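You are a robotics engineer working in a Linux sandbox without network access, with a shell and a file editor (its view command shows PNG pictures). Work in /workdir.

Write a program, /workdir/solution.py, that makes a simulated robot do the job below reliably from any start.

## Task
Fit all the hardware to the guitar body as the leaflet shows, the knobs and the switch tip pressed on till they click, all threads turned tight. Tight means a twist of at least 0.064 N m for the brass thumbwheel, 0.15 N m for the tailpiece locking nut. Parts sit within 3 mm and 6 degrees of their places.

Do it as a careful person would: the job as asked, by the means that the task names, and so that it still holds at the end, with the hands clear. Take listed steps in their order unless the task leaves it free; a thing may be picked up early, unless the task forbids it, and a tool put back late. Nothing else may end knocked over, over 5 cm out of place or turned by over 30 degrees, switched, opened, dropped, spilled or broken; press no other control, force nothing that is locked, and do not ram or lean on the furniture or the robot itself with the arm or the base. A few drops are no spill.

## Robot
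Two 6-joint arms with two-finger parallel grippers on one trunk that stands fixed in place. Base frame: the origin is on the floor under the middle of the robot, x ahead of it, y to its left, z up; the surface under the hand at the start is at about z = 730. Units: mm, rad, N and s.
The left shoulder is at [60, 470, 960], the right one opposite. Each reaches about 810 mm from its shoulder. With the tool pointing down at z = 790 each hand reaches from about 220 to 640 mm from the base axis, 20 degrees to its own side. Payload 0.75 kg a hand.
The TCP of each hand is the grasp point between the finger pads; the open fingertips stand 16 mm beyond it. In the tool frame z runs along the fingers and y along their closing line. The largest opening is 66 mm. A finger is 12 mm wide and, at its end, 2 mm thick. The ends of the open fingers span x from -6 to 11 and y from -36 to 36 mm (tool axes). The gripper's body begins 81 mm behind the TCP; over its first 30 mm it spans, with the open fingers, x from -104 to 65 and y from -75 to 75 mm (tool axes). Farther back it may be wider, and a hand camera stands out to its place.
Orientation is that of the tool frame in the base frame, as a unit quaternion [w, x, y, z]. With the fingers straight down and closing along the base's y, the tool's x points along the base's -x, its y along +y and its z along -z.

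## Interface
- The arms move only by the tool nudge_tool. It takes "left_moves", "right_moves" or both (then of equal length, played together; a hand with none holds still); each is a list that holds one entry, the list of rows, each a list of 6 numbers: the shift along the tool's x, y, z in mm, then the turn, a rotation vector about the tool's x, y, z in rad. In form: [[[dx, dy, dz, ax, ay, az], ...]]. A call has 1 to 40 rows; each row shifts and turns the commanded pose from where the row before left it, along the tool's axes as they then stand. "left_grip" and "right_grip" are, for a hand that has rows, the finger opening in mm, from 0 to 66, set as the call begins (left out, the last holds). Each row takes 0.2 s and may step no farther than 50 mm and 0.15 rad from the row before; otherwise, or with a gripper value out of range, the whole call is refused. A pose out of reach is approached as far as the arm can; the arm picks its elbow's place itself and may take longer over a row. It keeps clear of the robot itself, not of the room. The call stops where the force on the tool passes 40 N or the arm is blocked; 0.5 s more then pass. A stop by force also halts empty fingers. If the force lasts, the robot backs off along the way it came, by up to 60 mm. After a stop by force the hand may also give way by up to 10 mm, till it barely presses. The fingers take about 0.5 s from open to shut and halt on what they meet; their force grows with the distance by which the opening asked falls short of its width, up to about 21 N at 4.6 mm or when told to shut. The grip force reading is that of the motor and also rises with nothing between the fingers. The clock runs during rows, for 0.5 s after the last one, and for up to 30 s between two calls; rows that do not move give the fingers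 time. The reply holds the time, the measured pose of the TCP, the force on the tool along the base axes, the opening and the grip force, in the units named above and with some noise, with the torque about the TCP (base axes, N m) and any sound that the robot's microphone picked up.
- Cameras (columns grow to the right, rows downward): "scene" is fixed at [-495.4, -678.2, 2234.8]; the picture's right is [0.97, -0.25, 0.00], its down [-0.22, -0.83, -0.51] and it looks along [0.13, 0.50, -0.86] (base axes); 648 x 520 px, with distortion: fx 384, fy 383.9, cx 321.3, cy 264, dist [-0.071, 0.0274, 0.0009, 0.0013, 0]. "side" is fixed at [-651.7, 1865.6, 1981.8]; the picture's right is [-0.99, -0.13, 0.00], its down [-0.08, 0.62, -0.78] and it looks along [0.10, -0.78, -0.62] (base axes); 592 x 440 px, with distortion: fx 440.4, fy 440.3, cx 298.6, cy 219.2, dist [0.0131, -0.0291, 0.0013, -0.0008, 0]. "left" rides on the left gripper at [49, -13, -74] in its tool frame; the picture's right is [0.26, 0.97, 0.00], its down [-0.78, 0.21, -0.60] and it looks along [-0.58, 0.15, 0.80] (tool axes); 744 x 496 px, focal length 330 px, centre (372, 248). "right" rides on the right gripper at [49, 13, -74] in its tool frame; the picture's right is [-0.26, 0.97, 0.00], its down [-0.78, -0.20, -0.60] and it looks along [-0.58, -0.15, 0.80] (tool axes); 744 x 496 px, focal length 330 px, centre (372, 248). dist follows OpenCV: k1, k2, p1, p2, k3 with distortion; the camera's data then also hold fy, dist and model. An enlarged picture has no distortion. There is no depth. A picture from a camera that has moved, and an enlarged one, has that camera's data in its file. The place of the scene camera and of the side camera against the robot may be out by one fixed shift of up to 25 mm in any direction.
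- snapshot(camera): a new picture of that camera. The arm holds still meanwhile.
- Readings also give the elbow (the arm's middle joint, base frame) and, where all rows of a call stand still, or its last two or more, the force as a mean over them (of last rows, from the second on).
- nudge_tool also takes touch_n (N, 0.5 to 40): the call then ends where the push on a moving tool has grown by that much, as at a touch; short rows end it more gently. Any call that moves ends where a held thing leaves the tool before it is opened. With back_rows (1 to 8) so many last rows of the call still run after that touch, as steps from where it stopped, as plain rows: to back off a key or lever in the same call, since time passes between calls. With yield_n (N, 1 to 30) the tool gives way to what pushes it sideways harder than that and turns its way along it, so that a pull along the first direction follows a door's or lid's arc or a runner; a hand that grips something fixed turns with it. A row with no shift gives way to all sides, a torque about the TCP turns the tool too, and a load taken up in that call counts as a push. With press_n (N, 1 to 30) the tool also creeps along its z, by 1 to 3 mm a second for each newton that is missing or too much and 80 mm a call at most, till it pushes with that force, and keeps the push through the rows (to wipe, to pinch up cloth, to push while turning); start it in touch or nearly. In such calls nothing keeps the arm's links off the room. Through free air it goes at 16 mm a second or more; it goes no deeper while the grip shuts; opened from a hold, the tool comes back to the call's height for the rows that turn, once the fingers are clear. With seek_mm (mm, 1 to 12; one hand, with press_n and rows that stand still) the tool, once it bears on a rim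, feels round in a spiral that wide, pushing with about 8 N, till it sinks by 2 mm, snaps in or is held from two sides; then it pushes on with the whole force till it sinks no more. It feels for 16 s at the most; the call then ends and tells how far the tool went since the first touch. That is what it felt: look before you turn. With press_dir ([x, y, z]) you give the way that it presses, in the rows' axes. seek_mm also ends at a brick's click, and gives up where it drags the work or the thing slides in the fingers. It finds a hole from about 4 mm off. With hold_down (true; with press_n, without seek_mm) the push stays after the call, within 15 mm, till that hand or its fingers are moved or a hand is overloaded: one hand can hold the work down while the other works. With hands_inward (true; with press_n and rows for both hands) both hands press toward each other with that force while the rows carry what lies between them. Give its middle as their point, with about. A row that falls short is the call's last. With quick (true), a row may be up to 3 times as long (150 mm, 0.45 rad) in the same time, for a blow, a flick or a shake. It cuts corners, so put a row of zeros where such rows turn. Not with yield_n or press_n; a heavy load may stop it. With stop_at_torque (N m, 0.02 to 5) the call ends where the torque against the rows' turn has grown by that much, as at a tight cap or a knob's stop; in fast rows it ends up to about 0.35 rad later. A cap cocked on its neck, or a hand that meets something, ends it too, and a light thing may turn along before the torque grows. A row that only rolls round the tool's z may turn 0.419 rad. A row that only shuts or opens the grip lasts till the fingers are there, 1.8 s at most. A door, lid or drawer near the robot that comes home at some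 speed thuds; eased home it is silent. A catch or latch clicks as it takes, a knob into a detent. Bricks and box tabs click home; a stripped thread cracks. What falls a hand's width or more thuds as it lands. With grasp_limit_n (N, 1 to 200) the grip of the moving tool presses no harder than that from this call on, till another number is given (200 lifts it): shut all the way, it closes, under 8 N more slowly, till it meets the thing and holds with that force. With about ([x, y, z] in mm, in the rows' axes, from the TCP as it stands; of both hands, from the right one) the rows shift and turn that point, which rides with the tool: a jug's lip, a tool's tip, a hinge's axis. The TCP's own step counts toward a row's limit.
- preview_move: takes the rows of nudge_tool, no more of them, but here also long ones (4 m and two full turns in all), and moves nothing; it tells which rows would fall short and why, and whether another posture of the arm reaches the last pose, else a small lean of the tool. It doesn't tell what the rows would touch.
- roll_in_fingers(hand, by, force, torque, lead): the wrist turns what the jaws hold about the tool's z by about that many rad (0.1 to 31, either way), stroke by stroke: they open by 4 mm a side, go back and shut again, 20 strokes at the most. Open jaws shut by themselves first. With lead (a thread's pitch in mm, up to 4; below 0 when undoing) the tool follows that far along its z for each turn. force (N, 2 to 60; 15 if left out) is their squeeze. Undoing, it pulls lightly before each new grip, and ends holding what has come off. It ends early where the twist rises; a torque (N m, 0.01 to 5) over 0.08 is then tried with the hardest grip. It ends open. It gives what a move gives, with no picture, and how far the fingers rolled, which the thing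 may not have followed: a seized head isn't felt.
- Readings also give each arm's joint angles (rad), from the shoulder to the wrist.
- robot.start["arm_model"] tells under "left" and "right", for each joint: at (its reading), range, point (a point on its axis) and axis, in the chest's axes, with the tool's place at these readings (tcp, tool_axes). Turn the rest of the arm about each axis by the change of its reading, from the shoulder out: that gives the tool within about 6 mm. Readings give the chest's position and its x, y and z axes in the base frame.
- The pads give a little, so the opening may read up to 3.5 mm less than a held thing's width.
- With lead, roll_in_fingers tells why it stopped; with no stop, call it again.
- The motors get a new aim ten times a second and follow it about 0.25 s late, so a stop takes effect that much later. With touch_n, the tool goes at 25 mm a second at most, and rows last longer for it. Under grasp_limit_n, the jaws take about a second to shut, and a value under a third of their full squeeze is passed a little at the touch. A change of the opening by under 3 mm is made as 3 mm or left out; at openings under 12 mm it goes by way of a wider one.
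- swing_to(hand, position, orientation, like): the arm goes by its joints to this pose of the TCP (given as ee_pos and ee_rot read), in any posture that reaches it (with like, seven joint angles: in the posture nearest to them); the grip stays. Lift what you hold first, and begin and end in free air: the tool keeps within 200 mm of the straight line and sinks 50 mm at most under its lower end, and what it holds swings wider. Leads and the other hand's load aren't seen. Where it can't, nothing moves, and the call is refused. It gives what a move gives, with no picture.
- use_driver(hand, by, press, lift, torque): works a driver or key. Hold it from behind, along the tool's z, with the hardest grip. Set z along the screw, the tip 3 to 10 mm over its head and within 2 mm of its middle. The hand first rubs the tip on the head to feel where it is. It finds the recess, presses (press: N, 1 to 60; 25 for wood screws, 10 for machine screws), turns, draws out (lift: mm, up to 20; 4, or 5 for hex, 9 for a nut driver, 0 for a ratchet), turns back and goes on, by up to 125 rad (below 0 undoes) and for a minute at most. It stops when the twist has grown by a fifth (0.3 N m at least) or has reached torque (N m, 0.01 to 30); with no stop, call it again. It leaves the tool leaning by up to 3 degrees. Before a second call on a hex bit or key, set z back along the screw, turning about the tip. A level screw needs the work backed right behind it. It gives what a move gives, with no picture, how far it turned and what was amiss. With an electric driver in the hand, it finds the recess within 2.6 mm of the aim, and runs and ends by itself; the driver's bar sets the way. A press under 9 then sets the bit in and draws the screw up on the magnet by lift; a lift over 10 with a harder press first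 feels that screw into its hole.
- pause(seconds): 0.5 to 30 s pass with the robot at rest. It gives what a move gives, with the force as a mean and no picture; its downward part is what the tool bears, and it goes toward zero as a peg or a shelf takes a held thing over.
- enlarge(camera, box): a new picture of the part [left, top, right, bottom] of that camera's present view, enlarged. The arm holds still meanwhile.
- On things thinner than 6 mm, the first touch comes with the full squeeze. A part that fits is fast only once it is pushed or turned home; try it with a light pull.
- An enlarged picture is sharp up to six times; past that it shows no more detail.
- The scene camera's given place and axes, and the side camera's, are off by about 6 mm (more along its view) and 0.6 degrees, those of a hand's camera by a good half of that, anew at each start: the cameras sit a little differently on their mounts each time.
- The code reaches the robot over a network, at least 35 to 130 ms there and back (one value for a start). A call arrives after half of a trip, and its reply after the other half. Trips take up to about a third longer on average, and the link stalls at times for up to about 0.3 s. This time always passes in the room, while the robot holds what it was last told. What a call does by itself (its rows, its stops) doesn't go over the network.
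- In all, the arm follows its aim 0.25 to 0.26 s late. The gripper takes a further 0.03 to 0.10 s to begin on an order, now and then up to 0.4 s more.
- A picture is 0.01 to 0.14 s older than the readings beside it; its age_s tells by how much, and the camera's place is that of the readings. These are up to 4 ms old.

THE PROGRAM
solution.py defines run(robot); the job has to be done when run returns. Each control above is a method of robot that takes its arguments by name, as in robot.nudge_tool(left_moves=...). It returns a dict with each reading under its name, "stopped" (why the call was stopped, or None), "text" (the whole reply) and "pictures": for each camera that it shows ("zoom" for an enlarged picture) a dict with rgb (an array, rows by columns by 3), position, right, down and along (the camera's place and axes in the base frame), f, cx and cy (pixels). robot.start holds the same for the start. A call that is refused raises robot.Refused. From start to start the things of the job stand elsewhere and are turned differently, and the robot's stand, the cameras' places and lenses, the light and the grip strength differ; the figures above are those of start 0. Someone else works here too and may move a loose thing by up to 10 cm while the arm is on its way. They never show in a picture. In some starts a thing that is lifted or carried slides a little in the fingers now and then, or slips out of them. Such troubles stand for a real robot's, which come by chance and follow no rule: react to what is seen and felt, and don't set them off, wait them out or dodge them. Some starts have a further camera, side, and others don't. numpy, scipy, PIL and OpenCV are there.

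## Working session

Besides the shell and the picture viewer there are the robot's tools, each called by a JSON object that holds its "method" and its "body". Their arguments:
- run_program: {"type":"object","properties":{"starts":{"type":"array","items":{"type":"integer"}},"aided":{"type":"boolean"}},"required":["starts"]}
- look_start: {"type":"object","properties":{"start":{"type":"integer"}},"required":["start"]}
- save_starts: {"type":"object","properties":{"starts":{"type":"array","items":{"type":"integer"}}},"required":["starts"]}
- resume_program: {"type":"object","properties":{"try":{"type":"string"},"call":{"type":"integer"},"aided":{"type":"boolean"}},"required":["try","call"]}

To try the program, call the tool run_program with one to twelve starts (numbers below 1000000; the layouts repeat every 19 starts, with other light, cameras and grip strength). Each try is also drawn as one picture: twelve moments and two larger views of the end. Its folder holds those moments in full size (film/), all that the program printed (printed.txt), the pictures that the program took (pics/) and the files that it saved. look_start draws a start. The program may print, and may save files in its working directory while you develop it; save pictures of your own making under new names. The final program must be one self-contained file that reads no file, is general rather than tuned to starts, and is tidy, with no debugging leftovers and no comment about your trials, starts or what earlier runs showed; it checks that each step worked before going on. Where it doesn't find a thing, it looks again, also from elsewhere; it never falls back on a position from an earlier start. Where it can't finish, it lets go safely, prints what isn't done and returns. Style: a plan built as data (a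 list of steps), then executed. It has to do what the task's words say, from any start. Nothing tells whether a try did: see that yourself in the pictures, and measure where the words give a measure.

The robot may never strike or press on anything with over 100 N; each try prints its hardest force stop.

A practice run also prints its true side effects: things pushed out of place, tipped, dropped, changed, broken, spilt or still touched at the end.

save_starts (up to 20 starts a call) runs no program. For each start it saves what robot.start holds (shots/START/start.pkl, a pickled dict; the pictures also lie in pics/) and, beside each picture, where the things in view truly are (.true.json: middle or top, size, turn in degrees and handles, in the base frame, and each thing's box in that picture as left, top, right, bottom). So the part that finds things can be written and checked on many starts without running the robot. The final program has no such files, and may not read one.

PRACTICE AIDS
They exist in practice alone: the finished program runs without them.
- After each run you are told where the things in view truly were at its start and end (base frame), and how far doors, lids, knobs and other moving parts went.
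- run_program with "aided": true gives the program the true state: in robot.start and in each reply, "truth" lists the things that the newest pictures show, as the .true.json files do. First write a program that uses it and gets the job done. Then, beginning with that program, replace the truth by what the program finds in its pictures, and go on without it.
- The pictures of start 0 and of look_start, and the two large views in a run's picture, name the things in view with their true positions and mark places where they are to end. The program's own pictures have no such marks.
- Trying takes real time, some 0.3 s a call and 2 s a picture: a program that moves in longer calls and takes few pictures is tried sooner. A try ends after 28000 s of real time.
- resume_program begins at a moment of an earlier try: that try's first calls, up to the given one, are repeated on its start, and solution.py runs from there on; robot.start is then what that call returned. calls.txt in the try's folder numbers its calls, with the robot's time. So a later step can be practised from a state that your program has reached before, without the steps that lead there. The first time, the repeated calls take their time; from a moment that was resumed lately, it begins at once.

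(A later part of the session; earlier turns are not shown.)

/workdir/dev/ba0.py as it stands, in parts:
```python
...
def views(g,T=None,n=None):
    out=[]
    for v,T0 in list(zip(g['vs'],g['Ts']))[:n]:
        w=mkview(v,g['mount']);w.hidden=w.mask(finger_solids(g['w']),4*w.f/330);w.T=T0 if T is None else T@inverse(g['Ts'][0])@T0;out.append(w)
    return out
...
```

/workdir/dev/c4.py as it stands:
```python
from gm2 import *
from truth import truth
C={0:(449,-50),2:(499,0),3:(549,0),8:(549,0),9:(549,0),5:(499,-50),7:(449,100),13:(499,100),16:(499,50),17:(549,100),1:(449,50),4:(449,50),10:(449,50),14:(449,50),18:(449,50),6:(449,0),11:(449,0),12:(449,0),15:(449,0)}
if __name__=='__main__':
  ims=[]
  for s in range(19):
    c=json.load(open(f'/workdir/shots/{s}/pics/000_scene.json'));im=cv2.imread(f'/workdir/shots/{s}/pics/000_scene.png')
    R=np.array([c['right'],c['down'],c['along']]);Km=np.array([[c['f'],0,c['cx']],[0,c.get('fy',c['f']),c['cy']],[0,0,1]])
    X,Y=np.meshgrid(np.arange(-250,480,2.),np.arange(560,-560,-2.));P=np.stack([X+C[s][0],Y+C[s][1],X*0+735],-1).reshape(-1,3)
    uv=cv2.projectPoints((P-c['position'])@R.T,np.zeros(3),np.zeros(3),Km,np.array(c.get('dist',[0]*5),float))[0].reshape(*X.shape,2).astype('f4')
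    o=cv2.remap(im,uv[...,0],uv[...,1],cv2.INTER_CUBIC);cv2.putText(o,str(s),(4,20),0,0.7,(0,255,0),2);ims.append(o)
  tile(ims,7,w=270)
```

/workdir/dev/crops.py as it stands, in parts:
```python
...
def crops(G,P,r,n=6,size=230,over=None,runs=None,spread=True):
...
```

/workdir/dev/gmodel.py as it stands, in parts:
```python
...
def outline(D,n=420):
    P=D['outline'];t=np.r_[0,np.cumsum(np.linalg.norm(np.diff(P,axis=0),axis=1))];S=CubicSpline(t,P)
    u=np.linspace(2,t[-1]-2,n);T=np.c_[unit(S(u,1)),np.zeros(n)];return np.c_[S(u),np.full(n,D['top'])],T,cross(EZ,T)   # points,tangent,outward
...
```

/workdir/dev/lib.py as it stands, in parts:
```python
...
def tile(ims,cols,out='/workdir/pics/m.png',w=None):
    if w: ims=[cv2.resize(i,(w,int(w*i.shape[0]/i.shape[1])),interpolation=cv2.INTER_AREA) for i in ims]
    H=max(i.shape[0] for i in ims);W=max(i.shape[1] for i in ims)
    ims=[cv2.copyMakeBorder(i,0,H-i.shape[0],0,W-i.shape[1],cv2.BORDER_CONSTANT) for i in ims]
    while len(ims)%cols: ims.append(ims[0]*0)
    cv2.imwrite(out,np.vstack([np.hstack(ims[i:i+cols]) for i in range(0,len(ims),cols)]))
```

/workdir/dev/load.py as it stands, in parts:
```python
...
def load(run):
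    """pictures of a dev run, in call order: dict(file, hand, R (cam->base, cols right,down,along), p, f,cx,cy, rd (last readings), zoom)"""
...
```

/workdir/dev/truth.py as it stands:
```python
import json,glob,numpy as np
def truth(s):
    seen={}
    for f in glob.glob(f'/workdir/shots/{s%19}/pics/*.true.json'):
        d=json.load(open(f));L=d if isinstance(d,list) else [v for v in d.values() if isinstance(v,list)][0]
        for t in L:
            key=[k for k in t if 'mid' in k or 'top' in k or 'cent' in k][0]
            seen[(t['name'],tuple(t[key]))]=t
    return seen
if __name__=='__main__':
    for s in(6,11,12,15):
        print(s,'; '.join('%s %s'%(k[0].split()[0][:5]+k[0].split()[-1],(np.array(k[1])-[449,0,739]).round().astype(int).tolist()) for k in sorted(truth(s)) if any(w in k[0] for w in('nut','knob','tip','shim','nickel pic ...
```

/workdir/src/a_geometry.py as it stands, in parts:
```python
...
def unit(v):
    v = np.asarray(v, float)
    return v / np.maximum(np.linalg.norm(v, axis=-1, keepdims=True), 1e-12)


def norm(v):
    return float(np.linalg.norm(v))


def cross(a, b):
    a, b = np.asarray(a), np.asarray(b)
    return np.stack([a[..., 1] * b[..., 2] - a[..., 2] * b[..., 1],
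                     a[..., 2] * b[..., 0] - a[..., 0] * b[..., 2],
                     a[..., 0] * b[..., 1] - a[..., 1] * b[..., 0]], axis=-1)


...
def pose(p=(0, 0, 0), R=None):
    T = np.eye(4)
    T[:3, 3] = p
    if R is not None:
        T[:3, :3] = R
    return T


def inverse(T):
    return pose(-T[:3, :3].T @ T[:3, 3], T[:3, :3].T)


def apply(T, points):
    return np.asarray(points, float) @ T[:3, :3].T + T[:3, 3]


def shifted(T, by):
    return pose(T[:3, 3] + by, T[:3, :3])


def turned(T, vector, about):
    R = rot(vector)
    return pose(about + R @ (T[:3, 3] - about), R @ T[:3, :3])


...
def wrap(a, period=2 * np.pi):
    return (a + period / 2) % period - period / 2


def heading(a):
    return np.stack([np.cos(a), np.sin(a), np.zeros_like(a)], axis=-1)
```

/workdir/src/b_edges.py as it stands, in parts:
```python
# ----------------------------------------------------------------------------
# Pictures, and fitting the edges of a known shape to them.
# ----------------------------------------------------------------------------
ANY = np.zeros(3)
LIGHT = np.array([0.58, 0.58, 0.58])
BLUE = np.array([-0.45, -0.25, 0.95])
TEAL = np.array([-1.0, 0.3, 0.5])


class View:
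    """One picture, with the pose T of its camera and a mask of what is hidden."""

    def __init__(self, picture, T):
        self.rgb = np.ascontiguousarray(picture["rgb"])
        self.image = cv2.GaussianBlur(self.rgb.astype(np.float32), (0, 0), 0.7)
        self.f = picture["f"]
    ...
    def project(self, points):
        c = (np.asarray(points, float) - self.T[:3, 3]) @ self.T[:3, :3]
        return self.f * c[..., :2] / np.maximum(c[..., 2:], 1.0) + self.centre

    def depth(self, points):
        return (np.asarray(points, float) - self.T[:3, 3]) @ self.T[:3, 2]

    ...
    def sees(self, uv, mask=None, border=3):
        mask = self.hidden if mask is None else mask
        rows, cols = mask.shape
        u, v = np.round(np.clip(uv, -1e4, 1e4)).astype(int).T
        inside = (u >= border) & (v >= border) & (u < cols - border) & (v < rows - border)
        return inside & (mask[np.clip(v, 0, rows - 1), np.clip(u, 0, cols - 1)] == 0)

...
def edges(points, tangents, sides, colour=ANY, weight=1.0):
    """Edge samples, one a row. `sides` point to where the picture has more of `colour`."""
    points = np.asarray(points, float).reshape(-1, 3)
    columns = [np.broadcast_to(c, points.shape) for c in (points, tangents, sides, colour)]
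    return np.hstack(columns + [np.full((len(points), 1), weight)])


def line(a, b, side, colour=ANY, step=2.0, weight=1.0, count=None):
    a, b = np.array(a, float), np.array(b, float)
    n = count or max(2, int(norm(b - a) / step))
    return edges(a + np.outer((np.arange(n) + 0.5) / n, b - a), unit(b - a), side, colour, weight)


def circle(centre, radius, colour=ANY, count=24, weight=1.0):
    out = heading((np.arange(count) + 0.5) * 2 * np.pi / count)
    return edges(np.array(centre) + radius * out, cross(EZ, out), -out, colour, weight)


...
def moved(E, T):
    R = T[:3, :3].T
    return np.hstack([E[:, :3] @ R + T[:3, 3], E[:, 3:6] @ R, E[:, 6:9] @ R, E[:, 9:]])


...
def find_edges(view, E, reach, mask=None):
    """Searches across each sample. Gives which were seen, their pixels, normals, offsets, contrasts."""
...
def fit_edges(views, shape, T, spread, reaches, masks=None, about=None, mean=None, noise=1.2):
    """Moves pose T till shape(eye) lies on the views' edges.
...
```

View /workdir/pics/m.png

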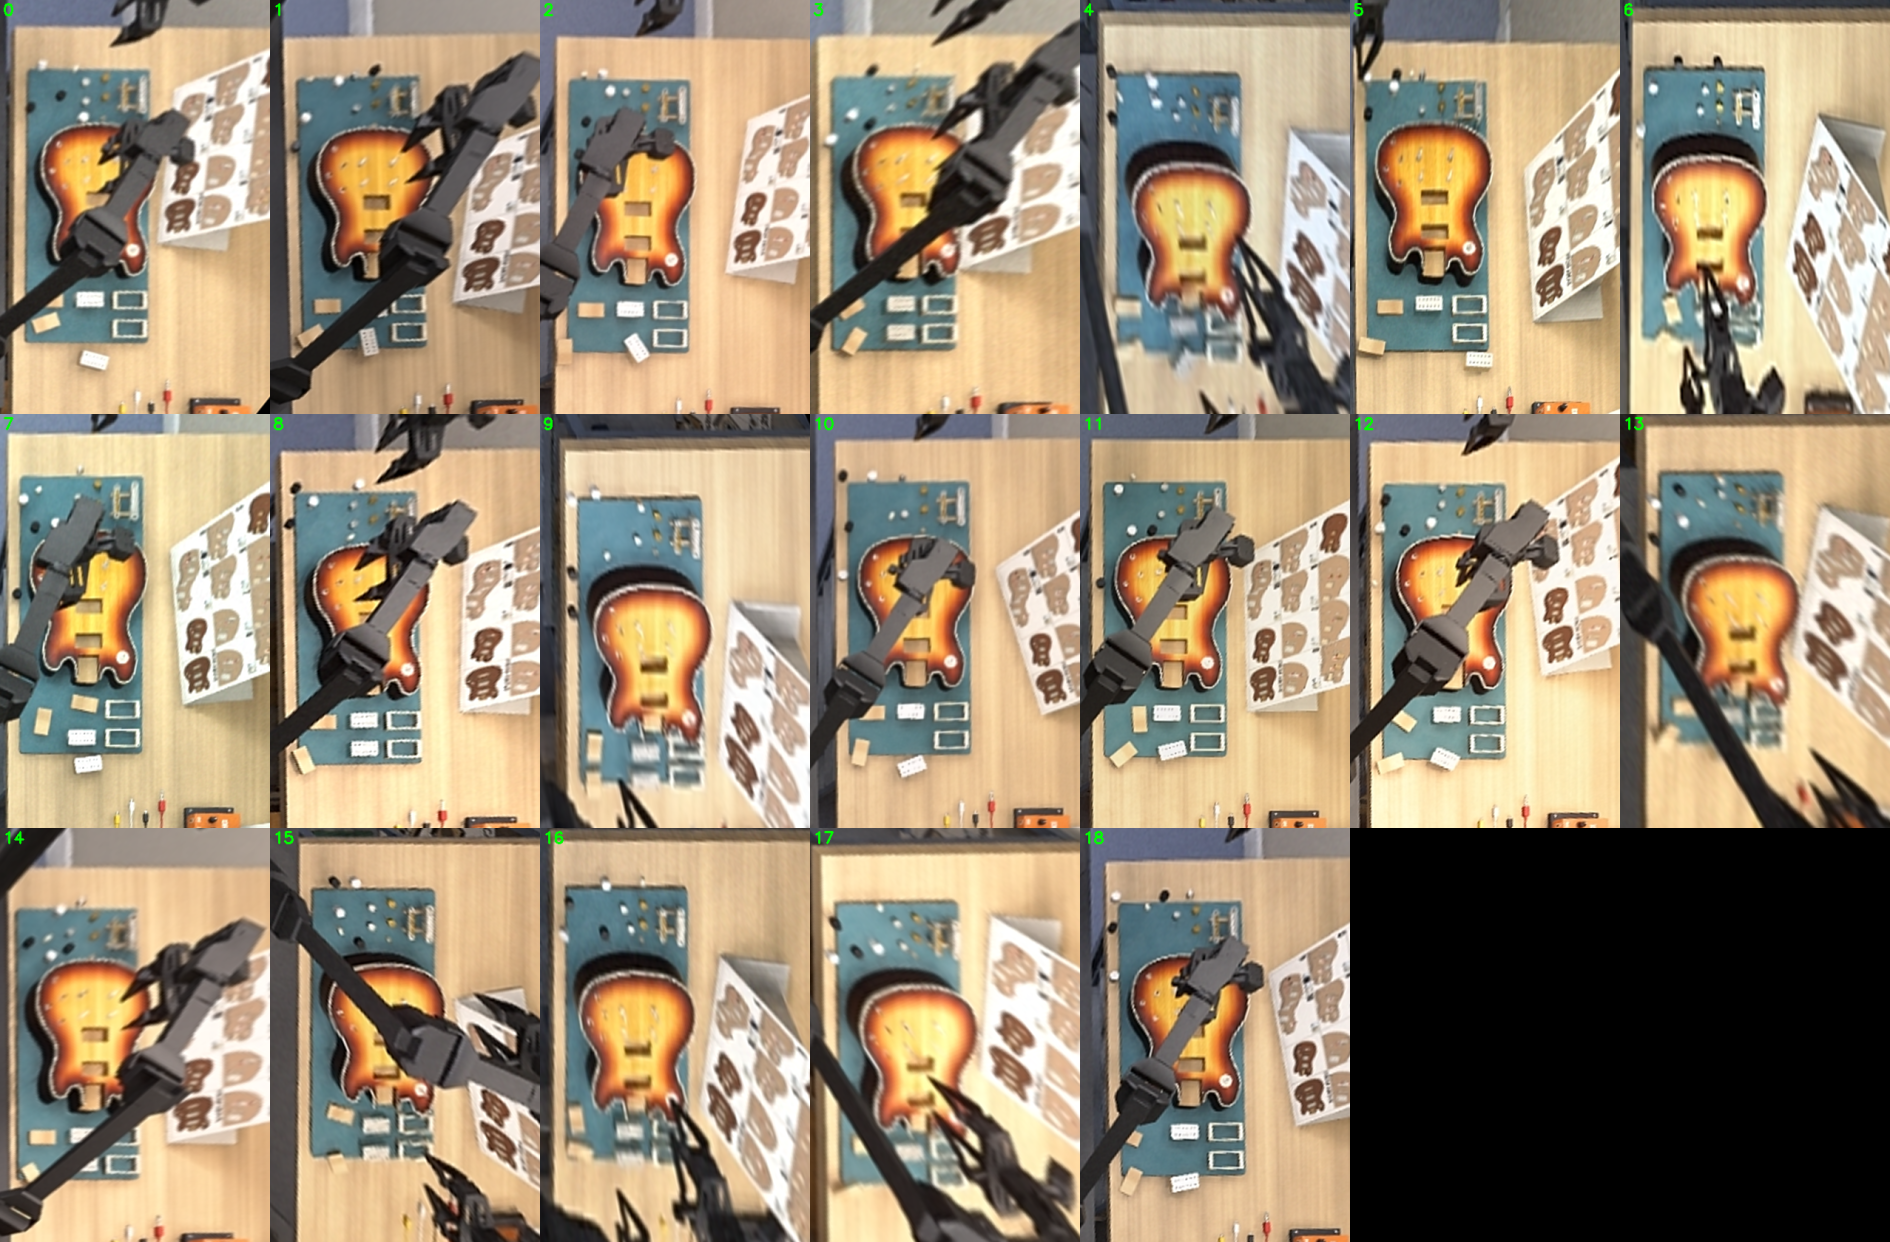

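```bash
cd /workdir/dev; cat > c3.py <<'E'
from gm2 import *
from crops import crops
from truth import truth
from c4 import C
for s in range(19): print(s,[((np.array(k[1])-[*C[s],739]).tolist(),t['size'],t['yaw'],t['tilt']) for k,t in truth(s).items() if 'tip' in k[0]],end=' ')
D,G=pickle.load(open('D2.pkl','rb'));ims=[]
R6=('006_start6',);R11=('007_start11','008_start11');R12=('008_start12',);R15=('007_start15',)
for runs in (R6,R11,R12,R15): ims+=crops(G,np.array((-90,380,-4.)),110,2,size=440,runs=runs)
tile(ims,4)
E
python3 c3.py; ls /workdir/pics
```

```text
0 [] 1 [] 2 [] 3 [([61.0, 397.0, -4.0], [11.0, 11.0, 15.0], 149.0, 90)] 4 [] 5 [] 6 [] 7 [] 8 [] 9 [] 10 [] 11 [] 12 [] 13 [([-71.0, 301.0, 5.0], [11.0, 11.0, 15.0], -115.0, 90)] 14 [] 15 [] 16 [] 17 [] 18 [([-96.0, 353.0, 5.0], [11.0, 11.0, 15.0], -154.0, 90)] a.png
b.png
m.png
mL0.png
mL1.png
mR0.png
mR1.png
```

View /workdir/pics/m.png

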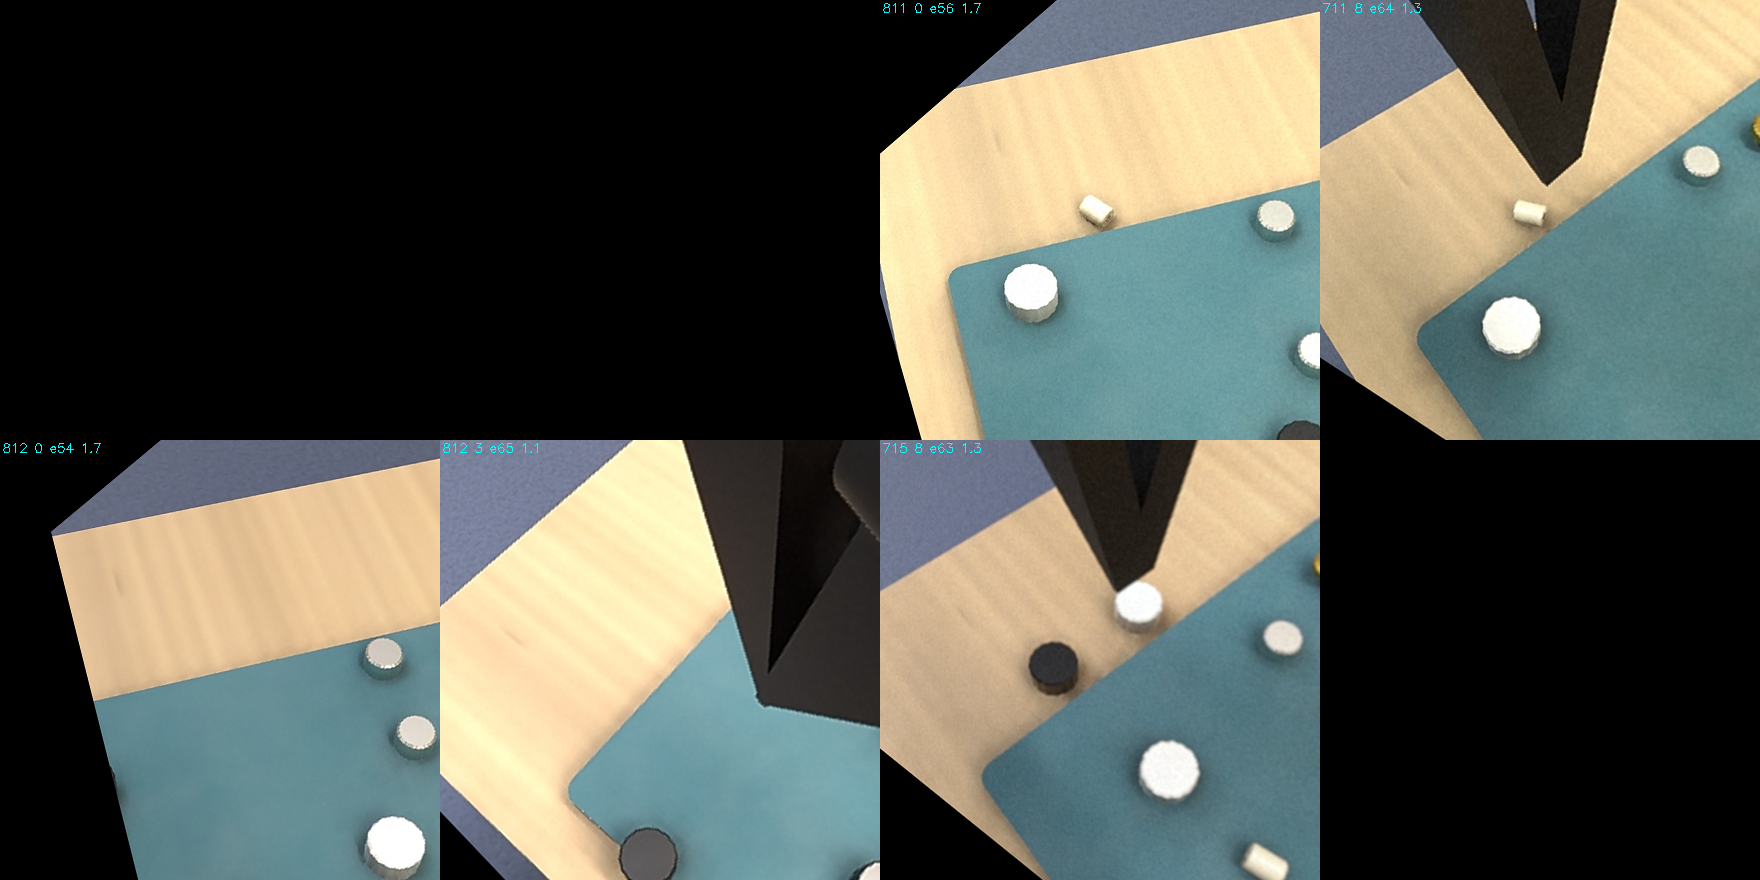

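```bash
cd /workdir; python3 - <<'E'
import pickle,numpy as np,sys
sys.path.insert(0,'dev')
D,G=pickle.load(open('dev/D2.pkl','rb'))
P=D['outline']+[0,0.12]
import textwrap
s=', '.join('(%.1f,%.1f)'%tuple(p) for p in P)
open('dev/outline.txt','w').write('\n'.join('    '+l.replace(',(',', (').replace(',',', ').replace(',  ',', ') for l in textwrap.wrap(s,88)))
print(open('dev/outline.txt').read())
E
cat > dev/pdims.py <<'E'
from gm2 import *
from scipy.optimize import least_squares
D,G=pickle.load(open('D2.pkl','rb'))
def rbox(L,W,r,n=None):
    a=(np.arange(24)+0.5)*2*np.pi/24;N=heading(a);P=N*r+np.sign(N)*[L/2-r,W/2-r,0]
    P=[P];NN=[N]
    for s in(1,-1):
        if n[0]: P.append(np.c_[np.linspace(-1,1,n[0])*(L/2-r-1),np.full(n[0],s*W/2),np.zeros(n[0])]);NN.append(np.tile(s*EY,(n[0],1)))
        if n[1]: P.append(np.c_[np.full(n[1],s*L/2),np.linspace(-1,1,n[1])*(W/2-r-1),np.zeros(n[1])]);NN.append(np.tile(s*EX,(n[1],1)))
    return np.vstack(P),np.vstack(NN)
def ring(L,W,r,z,n,eye,mode,at=(0,0),col=ANY):
    P,N=rbox(L,W,r,n);P=P+[*at,z];f=(unit(eye-P)*N).sum(1)
    ok={'all':f>-9,'near':f>0.15,'far':f<-0.15}[mode];return edges(P,cross(EZ,N),-N,col),ok
K=dict(
 bridge=(dict(L=88,W=14,h=10,hx=37,hr=2.8,sp=10.4,sl=8,sw=9,sh=12.5),lambda d,e:[ring(d['L'],d['W'],d['W']/2,d['h'],(20,0),e,'all'),ring(d['L'],d['W'],d['W']/2,0,(20,0),e,'near')]+[ring(2*d['hr'],2*d['hr'],d['hr'],d['h'],(0,0),e,'all',(s*d['hx'],0),-LIGHT) for s in(1,-1)]+[ring(d['sl'],d['sw'],1,d['sh'],(3,3),e,'far',((k-2.5)*d['sp'],0),-BLUE) for k in range(6)],[(None,(83,290,7),90)]),
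 tail=(dict(L=101,W=19,h=12,hx=41,hr=3.3,sl=58,sw=14,sh=16),lambda d,e:[ring(d['L'],d['W'],d['W']/2,d['h'],(20,0),e,'all'),ring(d['L'],d['W'],d['W']/2,0,(20,0),e,'near')]+[ring(2*d['hr'],2*d['hr'],d['hr'],d['h'],(0,0),e,'all',(s*d['hx'],0),-LIGHT) for s in(1,-1)]+[ring(d['sl'],d['sw'],1.5,d['sh'],(12,3),e,'all')],[(None,(129,290,7),90)]),
 surround=(dict(L=90,W=46,r=3,h=8,l=71,w=39,ri=2,hx=40,hy=18,hr=1.5),lambda d,e:[ring(d['L'],d['W'],d['r'],d['h'],(20,10),e,'all',col=LIGHT),ring(d['L'],d['W'],d['r'],0,(20,10),e,'near'),ring(d['l'],d['w'],d['ri'],d['h'],(20,10),e,'all',col=-LIGHT)]+[ring(2*d['hr'],2*d['hr'],d['hr'],d['h'],(0,0),e,'all',(s*d['hx'],t*d['hy']),-LIGHT) for s in(1,-1) for t in(1,-1)],[(None,(101,-258,7),0),(None,(101,-334,7),0)]),
 pickup=(dict(L=70,W=38,r=3,h=20,l=70,w=38,sp=10,hy=9,hr=2.3,hz=20),lambda d,e:[ring(d['L'],d['W'],d['r'],d['h'],(20,10),e,'all',col=LIGHT),ring(d['l'],d['w'],d['r'],0,(20,10),e,'near')]+[ring(2*d['hr'],2*d['hr'],d['hr'],d['hz'],(0,0),e,'all',((k-2.5)*d['sp'],t*d['hy']),-LIGHT) for k in range(6) for t in(1,-1)],[(('11','12','15'),(-9,-258,0),0)]),
 shim=(dict(L=69,W=37,h=8),lambda d,e:[ring(d['L'],d['W'],.3,d['h'],(20,10),e,'all',col=LIGHT),ring(d['L'],d['W'],.3,0,(20,10),e,'near')],[(('11',),(-78,-271,0),-87)]),
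 wheel=(dict(R=9.9,r=9,h=6,c=5,hr=2.65),lambda d,e:[ring(2*d['r'],2*d['r'],d['r'],d['h'],(0,0),e,'all'),ring(2*d['R'],2*d['R'],d['R'],d['c'],(0,0),e,'all'),ring(2*d['R'],2*d['R'],d['R'],0.5,(0,0),e,'near'),ring(2*d['hr'],2*d['hr'],d['hr'],d['h'],(0,0),e,'all',col=-LIGHT)],[(None,(33,288,7),0),(None,(33,340,7),0)]),
 nut=(dict(R=8.9,r=8,h=12,c=11),lambda d,e:[ring(2*d['r'],2*d['r'],d['r'],d['h'],(0,0),e,'all',col=LIGHT),ring(2*d['R'],2*d['R'],d['R'],d['c'],(0,0),e,'all'),ring(2*d['R'],2*d['R'],d['R'],0.3,(0,0),e,'near')],[(('6','11','15'),(-19,276,0),0),(('11',),(-10,349,0),0),(('12',),(-17,306,0),0)]),
 knob=(dict(R=11.8,r=11,h=14,c=13),lambda d,e:[ring(2*d['r'],2*d['r'],d['r'],d['h'],(0,0),e,'all',col=LIGHT),ring(2*d['R'],2*d['R'],d['R'],d['c'],(0,0),e,'all'),ring(2*d['R'],2*d['R'],d['R'],0.3,(0,0),e,'near')],[(('11',),(-99,232,0),0),(('11',),(-134,342,0),0),(('12',),(-47,256,0),0),(('12',),(-115,239,0),0),(('11',),(-43,235,0),0)]))
ims=[]
for name,(d0,build,inst) in K.items():
    keys=list(d0);obs=[]
    for runs,p,yaw in inst:
        for g in G:
            if runs and g['run'].split('start')[1] not in runs: continue
            for v in views(g,g['T']):
                if v.depth(np.array(p))>20 and v.sees(v.project(np.array([p],float)),border=20)[0] and v.f/v.depth(np.array(p))>1.9:
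                    T=pose(p,rot(EZ*yaw*DEG));sh=lambda e:np.vstack([E[ok] for E,ok in build(d0,e)])
                    F=fit_edges([v],sh,T,[2,2,.01,.001,.001,.03],(8,5,3,2))
                    if F.support>0.35: obs.append([v,F.T])
    x=np.array([d0[k] for k in keys],float);x0=x.copy()
    for it in range(6):
        H=np.eye(len(x))*2;b=2*(x0-x);bk=[];sup=[]
        for v,T in obs:
            eye=apply(inverse(T),v.T[:3,3]);al=lambda x:np.vstack([E for E,ok in build(dict(zip(keys,x)),eye)]);E=moved(al(x),T);ok=np.flatnonzero(np.concatenate([o for _,o in build(dict(zip(keys,x)),eye)]))
            re=3 if it<3 else 2
            idx,uv,nor,off,con=find_edges(v,E[ok],re);idx=ok[idx];P=E[idx,:3];push=np.c_[nor*v.f,-((uv-v.centre)*nor).sum(1)]@v.T[:3,:3].T/v.depth(P)[:,None]
            J=np.c_[np.array([((moved(al(x+1e-3*e),T)[idx,:3]-P)*push).sum(1)/1e-3 for e in np.eye(len(x))]).T,push,cross(P-T[:3,3],push)]
            w=np.clip((con-3)/12,0,1)*np.clip(1-(off/re)**2,0,1)**2;n=len(x);A=J.T@(J*w[:,None]);r=J.T@(w*off);A[n:,n:]+=np.diag(np.array([2,2,.02,.001,.001,.03])**-2.);Ai=np.linalg.inv(A[n:,n:])
            H+=A[:n,:n]-A[:n,n:]@Ai@A[n:,:n];b+=r[:n]-A[:n,n:]@Ai@r[n:];bk.append((Ai,A[n:,:n],r[n:]));sup.append(((abs(off)<1)&(con>6)).mean())
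        dx=np.linalg.solve(H,b);x+=dx
        for o,(Ai,B,r) in zip(obs,bk): s=Ai@(r-B@dx);o[1]=shifted(turned(o[1],s[3:],o[1][:3,3]),s[:3])
    print(name,len(obs),'sup %.2f'%np.mean(sup),' '.join('%s=%.2f'%kv for kv in zip(keys,x)))
E
cd dev; time python3 pdims.py
```

```text
    (-29.0, -185.9), (-33.1, -177.7), (-33.5, -167.0), (-34.2, -154.9), (-36.9, -144.9), 
    (-41.9, -137.5), (-49.7, -134.4), (-57.7, -135.7), (-65.1, -140.0), (-71.2, -147.6), 
    (-75.9, -156.4), (-81.0, -163.0), (-88.8, -165.5), (-96.9, -164.1), (-104.7, -159.8), 
    (-111.2, -151.9), (-115.3, -140.6), (-117.4, -126.9), (-117.5, -110.5), (-114.7, -92.4), 
    (-109.1, -74.5), (-104.1, -58.9), (-102.0, -45.6), (-103.2, -32.5), (-107.3, -19.1), 
    (-115.4, -3.1), (-129.4, 18.2), (-139.7, 35.5), (-146.4, 52.6), (-150.1, 70.1), 
    (-151.4, 87.1), (-150.6, 104.4), (-147.3, 122.0), (-142.0, 137.7), (-134.5, 151.5), 
    (-124.6, 163.3), (-112.3, 173.2), (-98.2, 181.1), (-83.4, 187.0), (-66.0, 191.9), 
    (-41.4, 196.1), (-16.3, 197.8), (12.4, 197.8), (37.6, 196.0), (62.6, 191.5), (80.4, 186.1), 
    (94.8, 180.0), (108.5, 172.2), (120.7, 162.7), (130.8, 151.8), (138.9, 139.0), (145.0, 124.1), 
    (149.0, 107.0), (150.8, 89.7), (150.7, 72.8), (148.5, 55.0), (143.5, 37.0), (135.0, 18.9), 
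    (121.0, -2.3), (111.2, -18.2), (105.9, -30.9), (103.2, -43.7), (102.8, -60.2), (109.2, -84.8), 
    (119.9, -110.0), (124.9, -131.6), (124.6, -150.0), (121.6, -165.3), (116.8, -178.7), 
    (110.5, -189.2), (102.8, -195.8), (93.6, -198.6), (84.4, -197.6), (77.2, -193.6), 
    (72.7, -186.6), (69.8, -177.6), (66.3, -168.4), (59.9, -161.9), (52.4, -160.2), 
    (44.6, -161.4), (38.8, -166.4), (35.9, -173.4), (33.5, -182.3), (27.9, -189.4)
bridge 15 sup 0.96 L=88.17 W=14.23 h=8.99 hx=37.04 hr=2.79 sp=10.24 sl=7.74 sw=8.21 sh=12.13
tail 10 sup 0.84 L=101.12 W=19.27 h=11.99 hx=41.05 hr=3.30 sl=58.91 sw=14.71 sh=15.32
surround 39 sup 0.99 L=90.12 W=46.16 r=3.27 h=8.02 l=70.97 w=38.99 ri=2.19 hx=40.48 hy=18.00 hr=1.45
pickup 14 sup 0.97 L=70.13 W=38.20 r=3.25 h=19.46 l=69.64 w=37.80 sp=9.99 hy=8.99 hr=2.27 hz=20.46
shim 6 sup 0.97 L=68.56 W=36.55 h=7.53
wheel 30 sup 0.85 R=9.91 r=8.99 h=6.02 c=4.85 hr=2.68
nut 31 sup 0.82 R=8.95 r=8.04 h=12.13 c=10.83
knob 28 sup 0.81 R=12.07 r=11.18 h=14.06 c=12.51
real	1m12.713s
user	1m9.251s
sys	0m1.485s
```

```bash
cd /workdir
python3 - <<'E'
out=open('/workdir/dev/outline.txt').read()
out='\n'.join(l.rstrip() for l in out.split('\n'))
src='''# ----------------------------------------------------------------------------
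# What the things look like. The work frame has its origin on the job board under the
# guitar's middle, y from the neck to the tail and z up. A part's frame has its origin in
# the middle of its underside and x along its length.
# ----------------------------------------------------------------------------
TABLE, TOP, FLOOR = -9.0, 42.0, 26.0    # heights: bench, guitar top, cavity floor
BOARD = (-170, 160, -370, 370)
CAVITIES = [(0, 0), (0, -90)]
POSTS = [(-37, 48), (37, 48)]
STUDS = [(-41, 102), (41, 102)]
VOLUME_POTS = [(-92, 32), (-126, 72)]
TONE_POTS = [(-88, 96), (-108, 142)]
SWITCH = (88, -134)
BINDING = np.array([
'''+out+'''])


def rounded_box(length, width, corner, step=2.5):
    """Points round a rectangle with rounded corners, in order, and their outward normals."""
    points, normals = [], []
    inner = np.array([length / 2 - corner, width / 2 - corner, 0])
    count = int(np.clip(np.ceil(corner * 2.5 / step), 2, 12))
    for quarter in range(4):
        out = heading((quarter + (np.arange(count) + 0.5) / count) * np.pi / 2)
        side = heading(np.array((quarter + 1) * np.pi / 2)).round()
        start, end = np.sign(out[0]) * inner, np.sign(side + cross(EZ, side)) * inner
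        n = int(norm(end - start) / step)
        points += [start + corner * out, start + corner * side + np.outer((np.arange(n) + 0.5) / max(n, 1), end - start)]
        normals += [out, np.tile(side, (n, 1))]
    return np.vstack(points), np.vstack(normals)


def rim(length, width, corner, at, colour=ANY, step=2.5):
    points, normals = rounded_box(length, width, corner, step)
    return edges(points + at, cross(EZ, normals), -normals, colour)


def spot(radius, at, colour=-LIGHT, count=12):
    return circle(at, radius, colour, count)


class Kind:
    """A kind of part: a prism with rounded corners, and the marks on its two faces."""

    def __init__(self, name, size, corner=None, chamfer=0.0, crown=0.0, marks=(), under=()):
        self.name = name
        self.length, self.width, self.height = size
        self.round = corner is None
        self.chamfer, self.crown = chamfer, crown
        corner = self.width / 2 if self.round else corner
        step = min(2.5, self.width / 12)
        self.points, self.normals = rounded_box(self.length, self.width, corner, step)
        self.ring = rim(self.length, self.width, corner, (0, 0, 0), step=step)
        self.marks = np.vstack([np.zeros((0, 13)), *marks])
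        self.under = np.vstack([np.zeros((0, 13)), *under])
        self.middle = EZ * self.height / 2
        self.corners = np.vstack([self.points, self.points + EZ * (self.height + crown)])

    def edges(self, eye):
        """The edges that are seen from a point given in the part's frame."""
        sight = unit(eye - self.middle - self.points)
        facing = (sight * self.normals).sum(1)
        above, below = eye[2] > self.height + 3, eye[2] < -3
        foot, shoulder, top = self.ring.copy(), self.ring.copy(), self.ring.copy()
        shoulder[:, 2] = self.height - 1.2 * self.chamfer
        top[:, :3] += self.height * EZ - self.chamfer * self.normals
        slope_seen = facing + 0.85 * sight[:, 2] > 0.15
        found = [foot[(facing > 0.05) | below], top[slope_seen | above]]
        if self.chamfer:
            found.append(shoulder[(facing > 0.05) | slope_seen])
        for k in np.flatnonzero((facing > 0) != np.roll(facing > 0, 1)):
            k = k if abs(facing[k]) < abs(facing[k - 1]) else k - 1
            if abs(sight[k, 2]) < 0.93:
                found.append(line(foot[k, :3], shoulder[k, :3], -self.normals[k], step=1.2))
        return np.vstack(found + [self.marks] * int(above) + [self.under] * int(below))


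PAIR = (-1, 1)
SIX = np.arange(6) - 2.5
WHEEL = Kind("thumbwheel", (19.8, 19.8, 6), chamfer=0.9,
             marks=[spot(2.7, (0, 0, 6), count=16)], under=[spot(2.7, (0, 0, 0), count=16)])
NUT = Kind("locking nut", (17.9, 17.9, 12), chamfer=0.9, under=[spot(3.2, (0, 0, 0), count=16)])
KNOB = Kind("knob", (24.1, 24.1, 14), chamfer=1.0, under=[spot(3.2, (0, 0, 0), count=16)])
TIP = Kind("switch tip", (11, 11, 15), chamfer=1.0, under=[spot(2.0, (0, 0, 0))])
BRIDGE = Kind("bridge", (88.1, 14.15, 9), 7, crown=4,
              marks=[spot(2.8, (37 * s, 0, 9), count=16) for s in PAIR]
              + [rim(7.7, 8.2, 1, (10.25 * k, 0, 12.1), -BLUE, 3.0) for k in SIX])
TAILPIECE = Kind("tailpiece", (101.1, 19.2, 12), 9.55, crown=4,
                 marks=[spot(3.3, (41 * s, 0, 12), count=20) for s in PAIR])
SHIM = Kind("shim", (68.5, 36.5, 7.5), 0.3)
PICKUP = Kind("pickup", (70.1, 38.1, 19.5), 3.2, crown=0.7,
              marks=[spot(2.27, (10 * k, 9 * s, 20.4), count=8) for k in SIX for s in PAIR])
SURROUND = Kind("surround", (90.1, 46.1, 8), 3.2,
                marks=[rim(71, 39, 2.2, (0, 0, 8), -LIGHT)]
                + [spot(1.45, (40.5 * s, 18 * t, 8), count=6) for s in PAIR for t in PAIR])


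def binding(count):
    """Points along the middle of the guitar's white edge, and their outward normals."""
    run = np.r_[0, np.cumsum(np.linalg.norm(np.diff(BINDING, axis=0), axis=1))]
    curve, at = CubicSpline(run, BINDING), np.linspace(2, run[-1] - 2, count)
    return np.c_[curve(at), np.full(count, TOP)], cross(EZ, np.c_[unit(curve(at, 1)), np.zeros(count)])


def guitar_edges():
    points, out = binding(330)
    x0, x1, y0, y1 = BOARD
    found = [edges(points + s * 1.08 * out, cross(out, EZ), -s * out, LIGHT) for s in PAIR]
    found.append(rim(x1 - x0, y1 - y0, 8, ((x0 + x1) / 2, (y0 + y1) / 2, 0), TEAL, 5.0))
    found += [rim(71.85, 39.85, 2, (*xy, TOP), -WOOD) for xy in CAVITIES]
    found += [circle((*xy, TOP + 1.6), 6.1, BLUE) for xy in POSTS]
    found += [circle((*xy, TOP + 3.1), 7.1, BLUE) for xy in STUDS]
    found.append(circle((*SWITCH, TOP + 1), 16.05, LIGHT, 40))
    for xy, out in product(VOLUME_POTS + TONE_POTS, heading(np.arange(6) * np.pi / 3 + np.pi / 2)):
        middle, along = np.r_[xy, TOP + 2.65] + 5.8 * out, 2.5 * cross(EZ, out)
        found.append(line(middle - along, middle + along, -out, BLUE, count=3))
    return np.vstack(found)


GUITAR_EDGES = guitar_edges()

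# The fingers, in the tool's frame.
PAD_X, FINGER_END = 3.5, 16.0


def finger_edges(opening):
    found = []
    for s in PAIR:
        near = np.array([PAD_X + 4.88, s * (opening / 2 + 1.8), FINGER_END])
        far = np.array([PAD_X - 4.88, s * (opening / 2 - 0.1), FINGER_END])
        up_near, up_far = np.array([0.196, s * 0.443, -1]), np.array([-0.366, s * 0.101, -1])
        found += [line(far + EX, far + 8.8 * EX, (0, -s, 0.3), LIGHT, count=12),
                  line(far + 2 * up_far, far + 50 * up_far, (0, -s, 0), LIGHT, count=30),
                  line(near + 3 * up_near, near + 30 * up_near, (1, 0, 0.3), LIGHT, count=20)]
    return np.vstack(found)


def finger_solids(opening):
    blade = [(-4.9, 0, 16), (4.9, 0, 16), (-4.9, 1.9, 16), (4.9, 1.9, 16), (15, 5, -35), (15, 24.6, -35),
             (-23.5, 5, -35), (-23.5, 24, -35), (-33.5, 7.5, -62), (17.5, 7.5, -62)]
    root = [(x, y, z) for x, z in ((-32, -62), (-2, -35), (18, -35), (23, -40), (25, -48), (25, -66))
            for y in (4, 28)]
    return [(np.array(solid) + (PAD_X, opening / 2, 0)) * (1, s, 1) for solid in (blade, root) for s in PAIR]


def finger_points(opening):
    """Points on the fingers' skin, for keeping them off things."""
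    return np.array([(PAD_X + x, s * (opening / 2 + y), FINGER_END - up)
                     for up in (0, 3, 7, 12, 19, 28, 40, 55) for s in PAIR
                     for x in (-5 - 0.37 * up, 0, 5 + 0.2 * up) for y in (0.1 * up, 2 + 0.44 * up)])


BODY_POINTS = np.array(list(product(np.linspace(-104, 65, 9), np.linspace(-75, 75, 7), (-81.0,)))
                       + list(product((-104, 65), np.linspace(-75, 75, 7), (-111.0,))))


'''
open('/workdir/src/c_shapes.py','w').write(src)
s=open('/workdir/src/b_edges.py').read()
s=s.replace("TEAL = np.array([-1.0, 0.3, 0.5])\n","TEAL = np.array([-1.0, 0.3, 0.5])\nWOOD = np.array([0.7, 0.6, -0.4])\n")
open('/workdir/src/b_edges.py','w').write(s)
E
mkdir -p old; cp -r src old/src_0; python3 - <<'E'
import pickle,numpy as np
L=pickle.load(open('/workdir/runs/008_start11/log.pkl','rb'))
print(list(L[0][2].keys()));print({k:v for k,v in L[1][2].items() if k!='text'});print(L[0][2]['arm_model']['left'])
print([ (e[0],e[2].get('t')) for e in L[:12]])
E
```

```text
['stopped', 'text', 't', 'left_ee_pos', 'left_ee_rot', 'left_contact_force', 'left_wrist_torque', 'left_gripper_width', 'left_gripper_force', 'left_joint angles', 'left_elbow', 'right_ee_pos', 'right_ee_rot', 'right_contact_force', 'right_wrist_torque', 'right_gripper_width', 'right_gripper_force', 'right_joint angles', 'right_elbow', 'chest position', 'chest axes', 'arm_model']
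{'stopped': None, 't': 2.0, 'left_ee_pos': [422.6, 305.1, 1036.0], 'left_ee_rot': [-0.01, 0.0, 1.0, 0.004], 'left_contact_force': [-2.3, 1.6, -0.9], 'left_wrist_torque': [-0.04, -0.11, -0.04], 'left_gripper_width': 66.0, 'left_gripper_force': 0.1, 'left_joint angles': [0.426, 0.148, 0.0, 1.464, 0.0, 1.552, 0.424], 'left_elbow': [154.1, 427.0, 1248.1], 'right_ee_pos': [330.4, -331.2, 996.9], 'right_ee_rot': [-0.003, 0.002, 1.0, 0.004], 'right_contact_force': [5.7, 2.8, 1.8], 'right_wrist_torque': [-0.11, 0.06, -0.11], 'right_gripper_width': 0.0, 'right_gripper_force': 26.0, 'right_joint angles': [0.468, -0.154, 0.0, 1.957, 0.01, 1.342, 0.468], 'right_elbow': [71.1, -464.1, 1266.1], "right joints allow a turn about the tool's z of": [2.443, -3.491], 'chest position': [0.1, 0.1, 959.9], 'chest axes': [[1.0, 0.0, 0.0], [0.0, 1.0, 0.0], [0.0, 0.0, 1.0]]}
{'at': [0.42621, 0.14748, 0.0, 1.46451, 0.00017, 1.55038, 0.42499], 'range': [[-3.05433, 3.05433], [-1.81514, 1.22173], [0.0, 0.0], [0.03491, 3.10669], [-3.05433, 3.05433], [-1.8326, 2.19911], [-3.05433, 3.05433]], 'point': [[60.0, 470.0, -48.0], [60.0, 470.0, 0.0], [60.0, 470.0, 0.0], [153.8, 427.4, 288.0], [335.7, 344.8, 279.8], [426.7, 303.5, 275.7], [424.7, 304.4, 170.9]], 'axis': [[0.0, 0.0, -1.0], [0.4134, 0.9106, 0.0], [0.0, 0.0, 0.0], [0.4134, 0.9106, 0.0], [-0.9098, 0.413, 0.0411], [0.4134, 0.9106, -0.0002], [0.0189, -0.0084, 0.9998]], 'slides': [False, False, False, False, False, False, False], 'tcp': [423.0, 305.2, 76.0], 'tool_axes': [[-0.9998, 0.0004, 0.0181], [0.0005, 1.0, 0.0084], [-0.0181, 0.0084, -0.9998]]}
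[('start', 0.0), ('nudge_tool', 2.0), ('nudge_tool', 3.8), ('snapshot', None), ('enlarge', None), ('enlarge', None), ('enlarge', None), ('nudge_tool', 5.4), ('snapshot', None), ('enlarge', None), ('enlarge', None), ('enlarge', None)]
```

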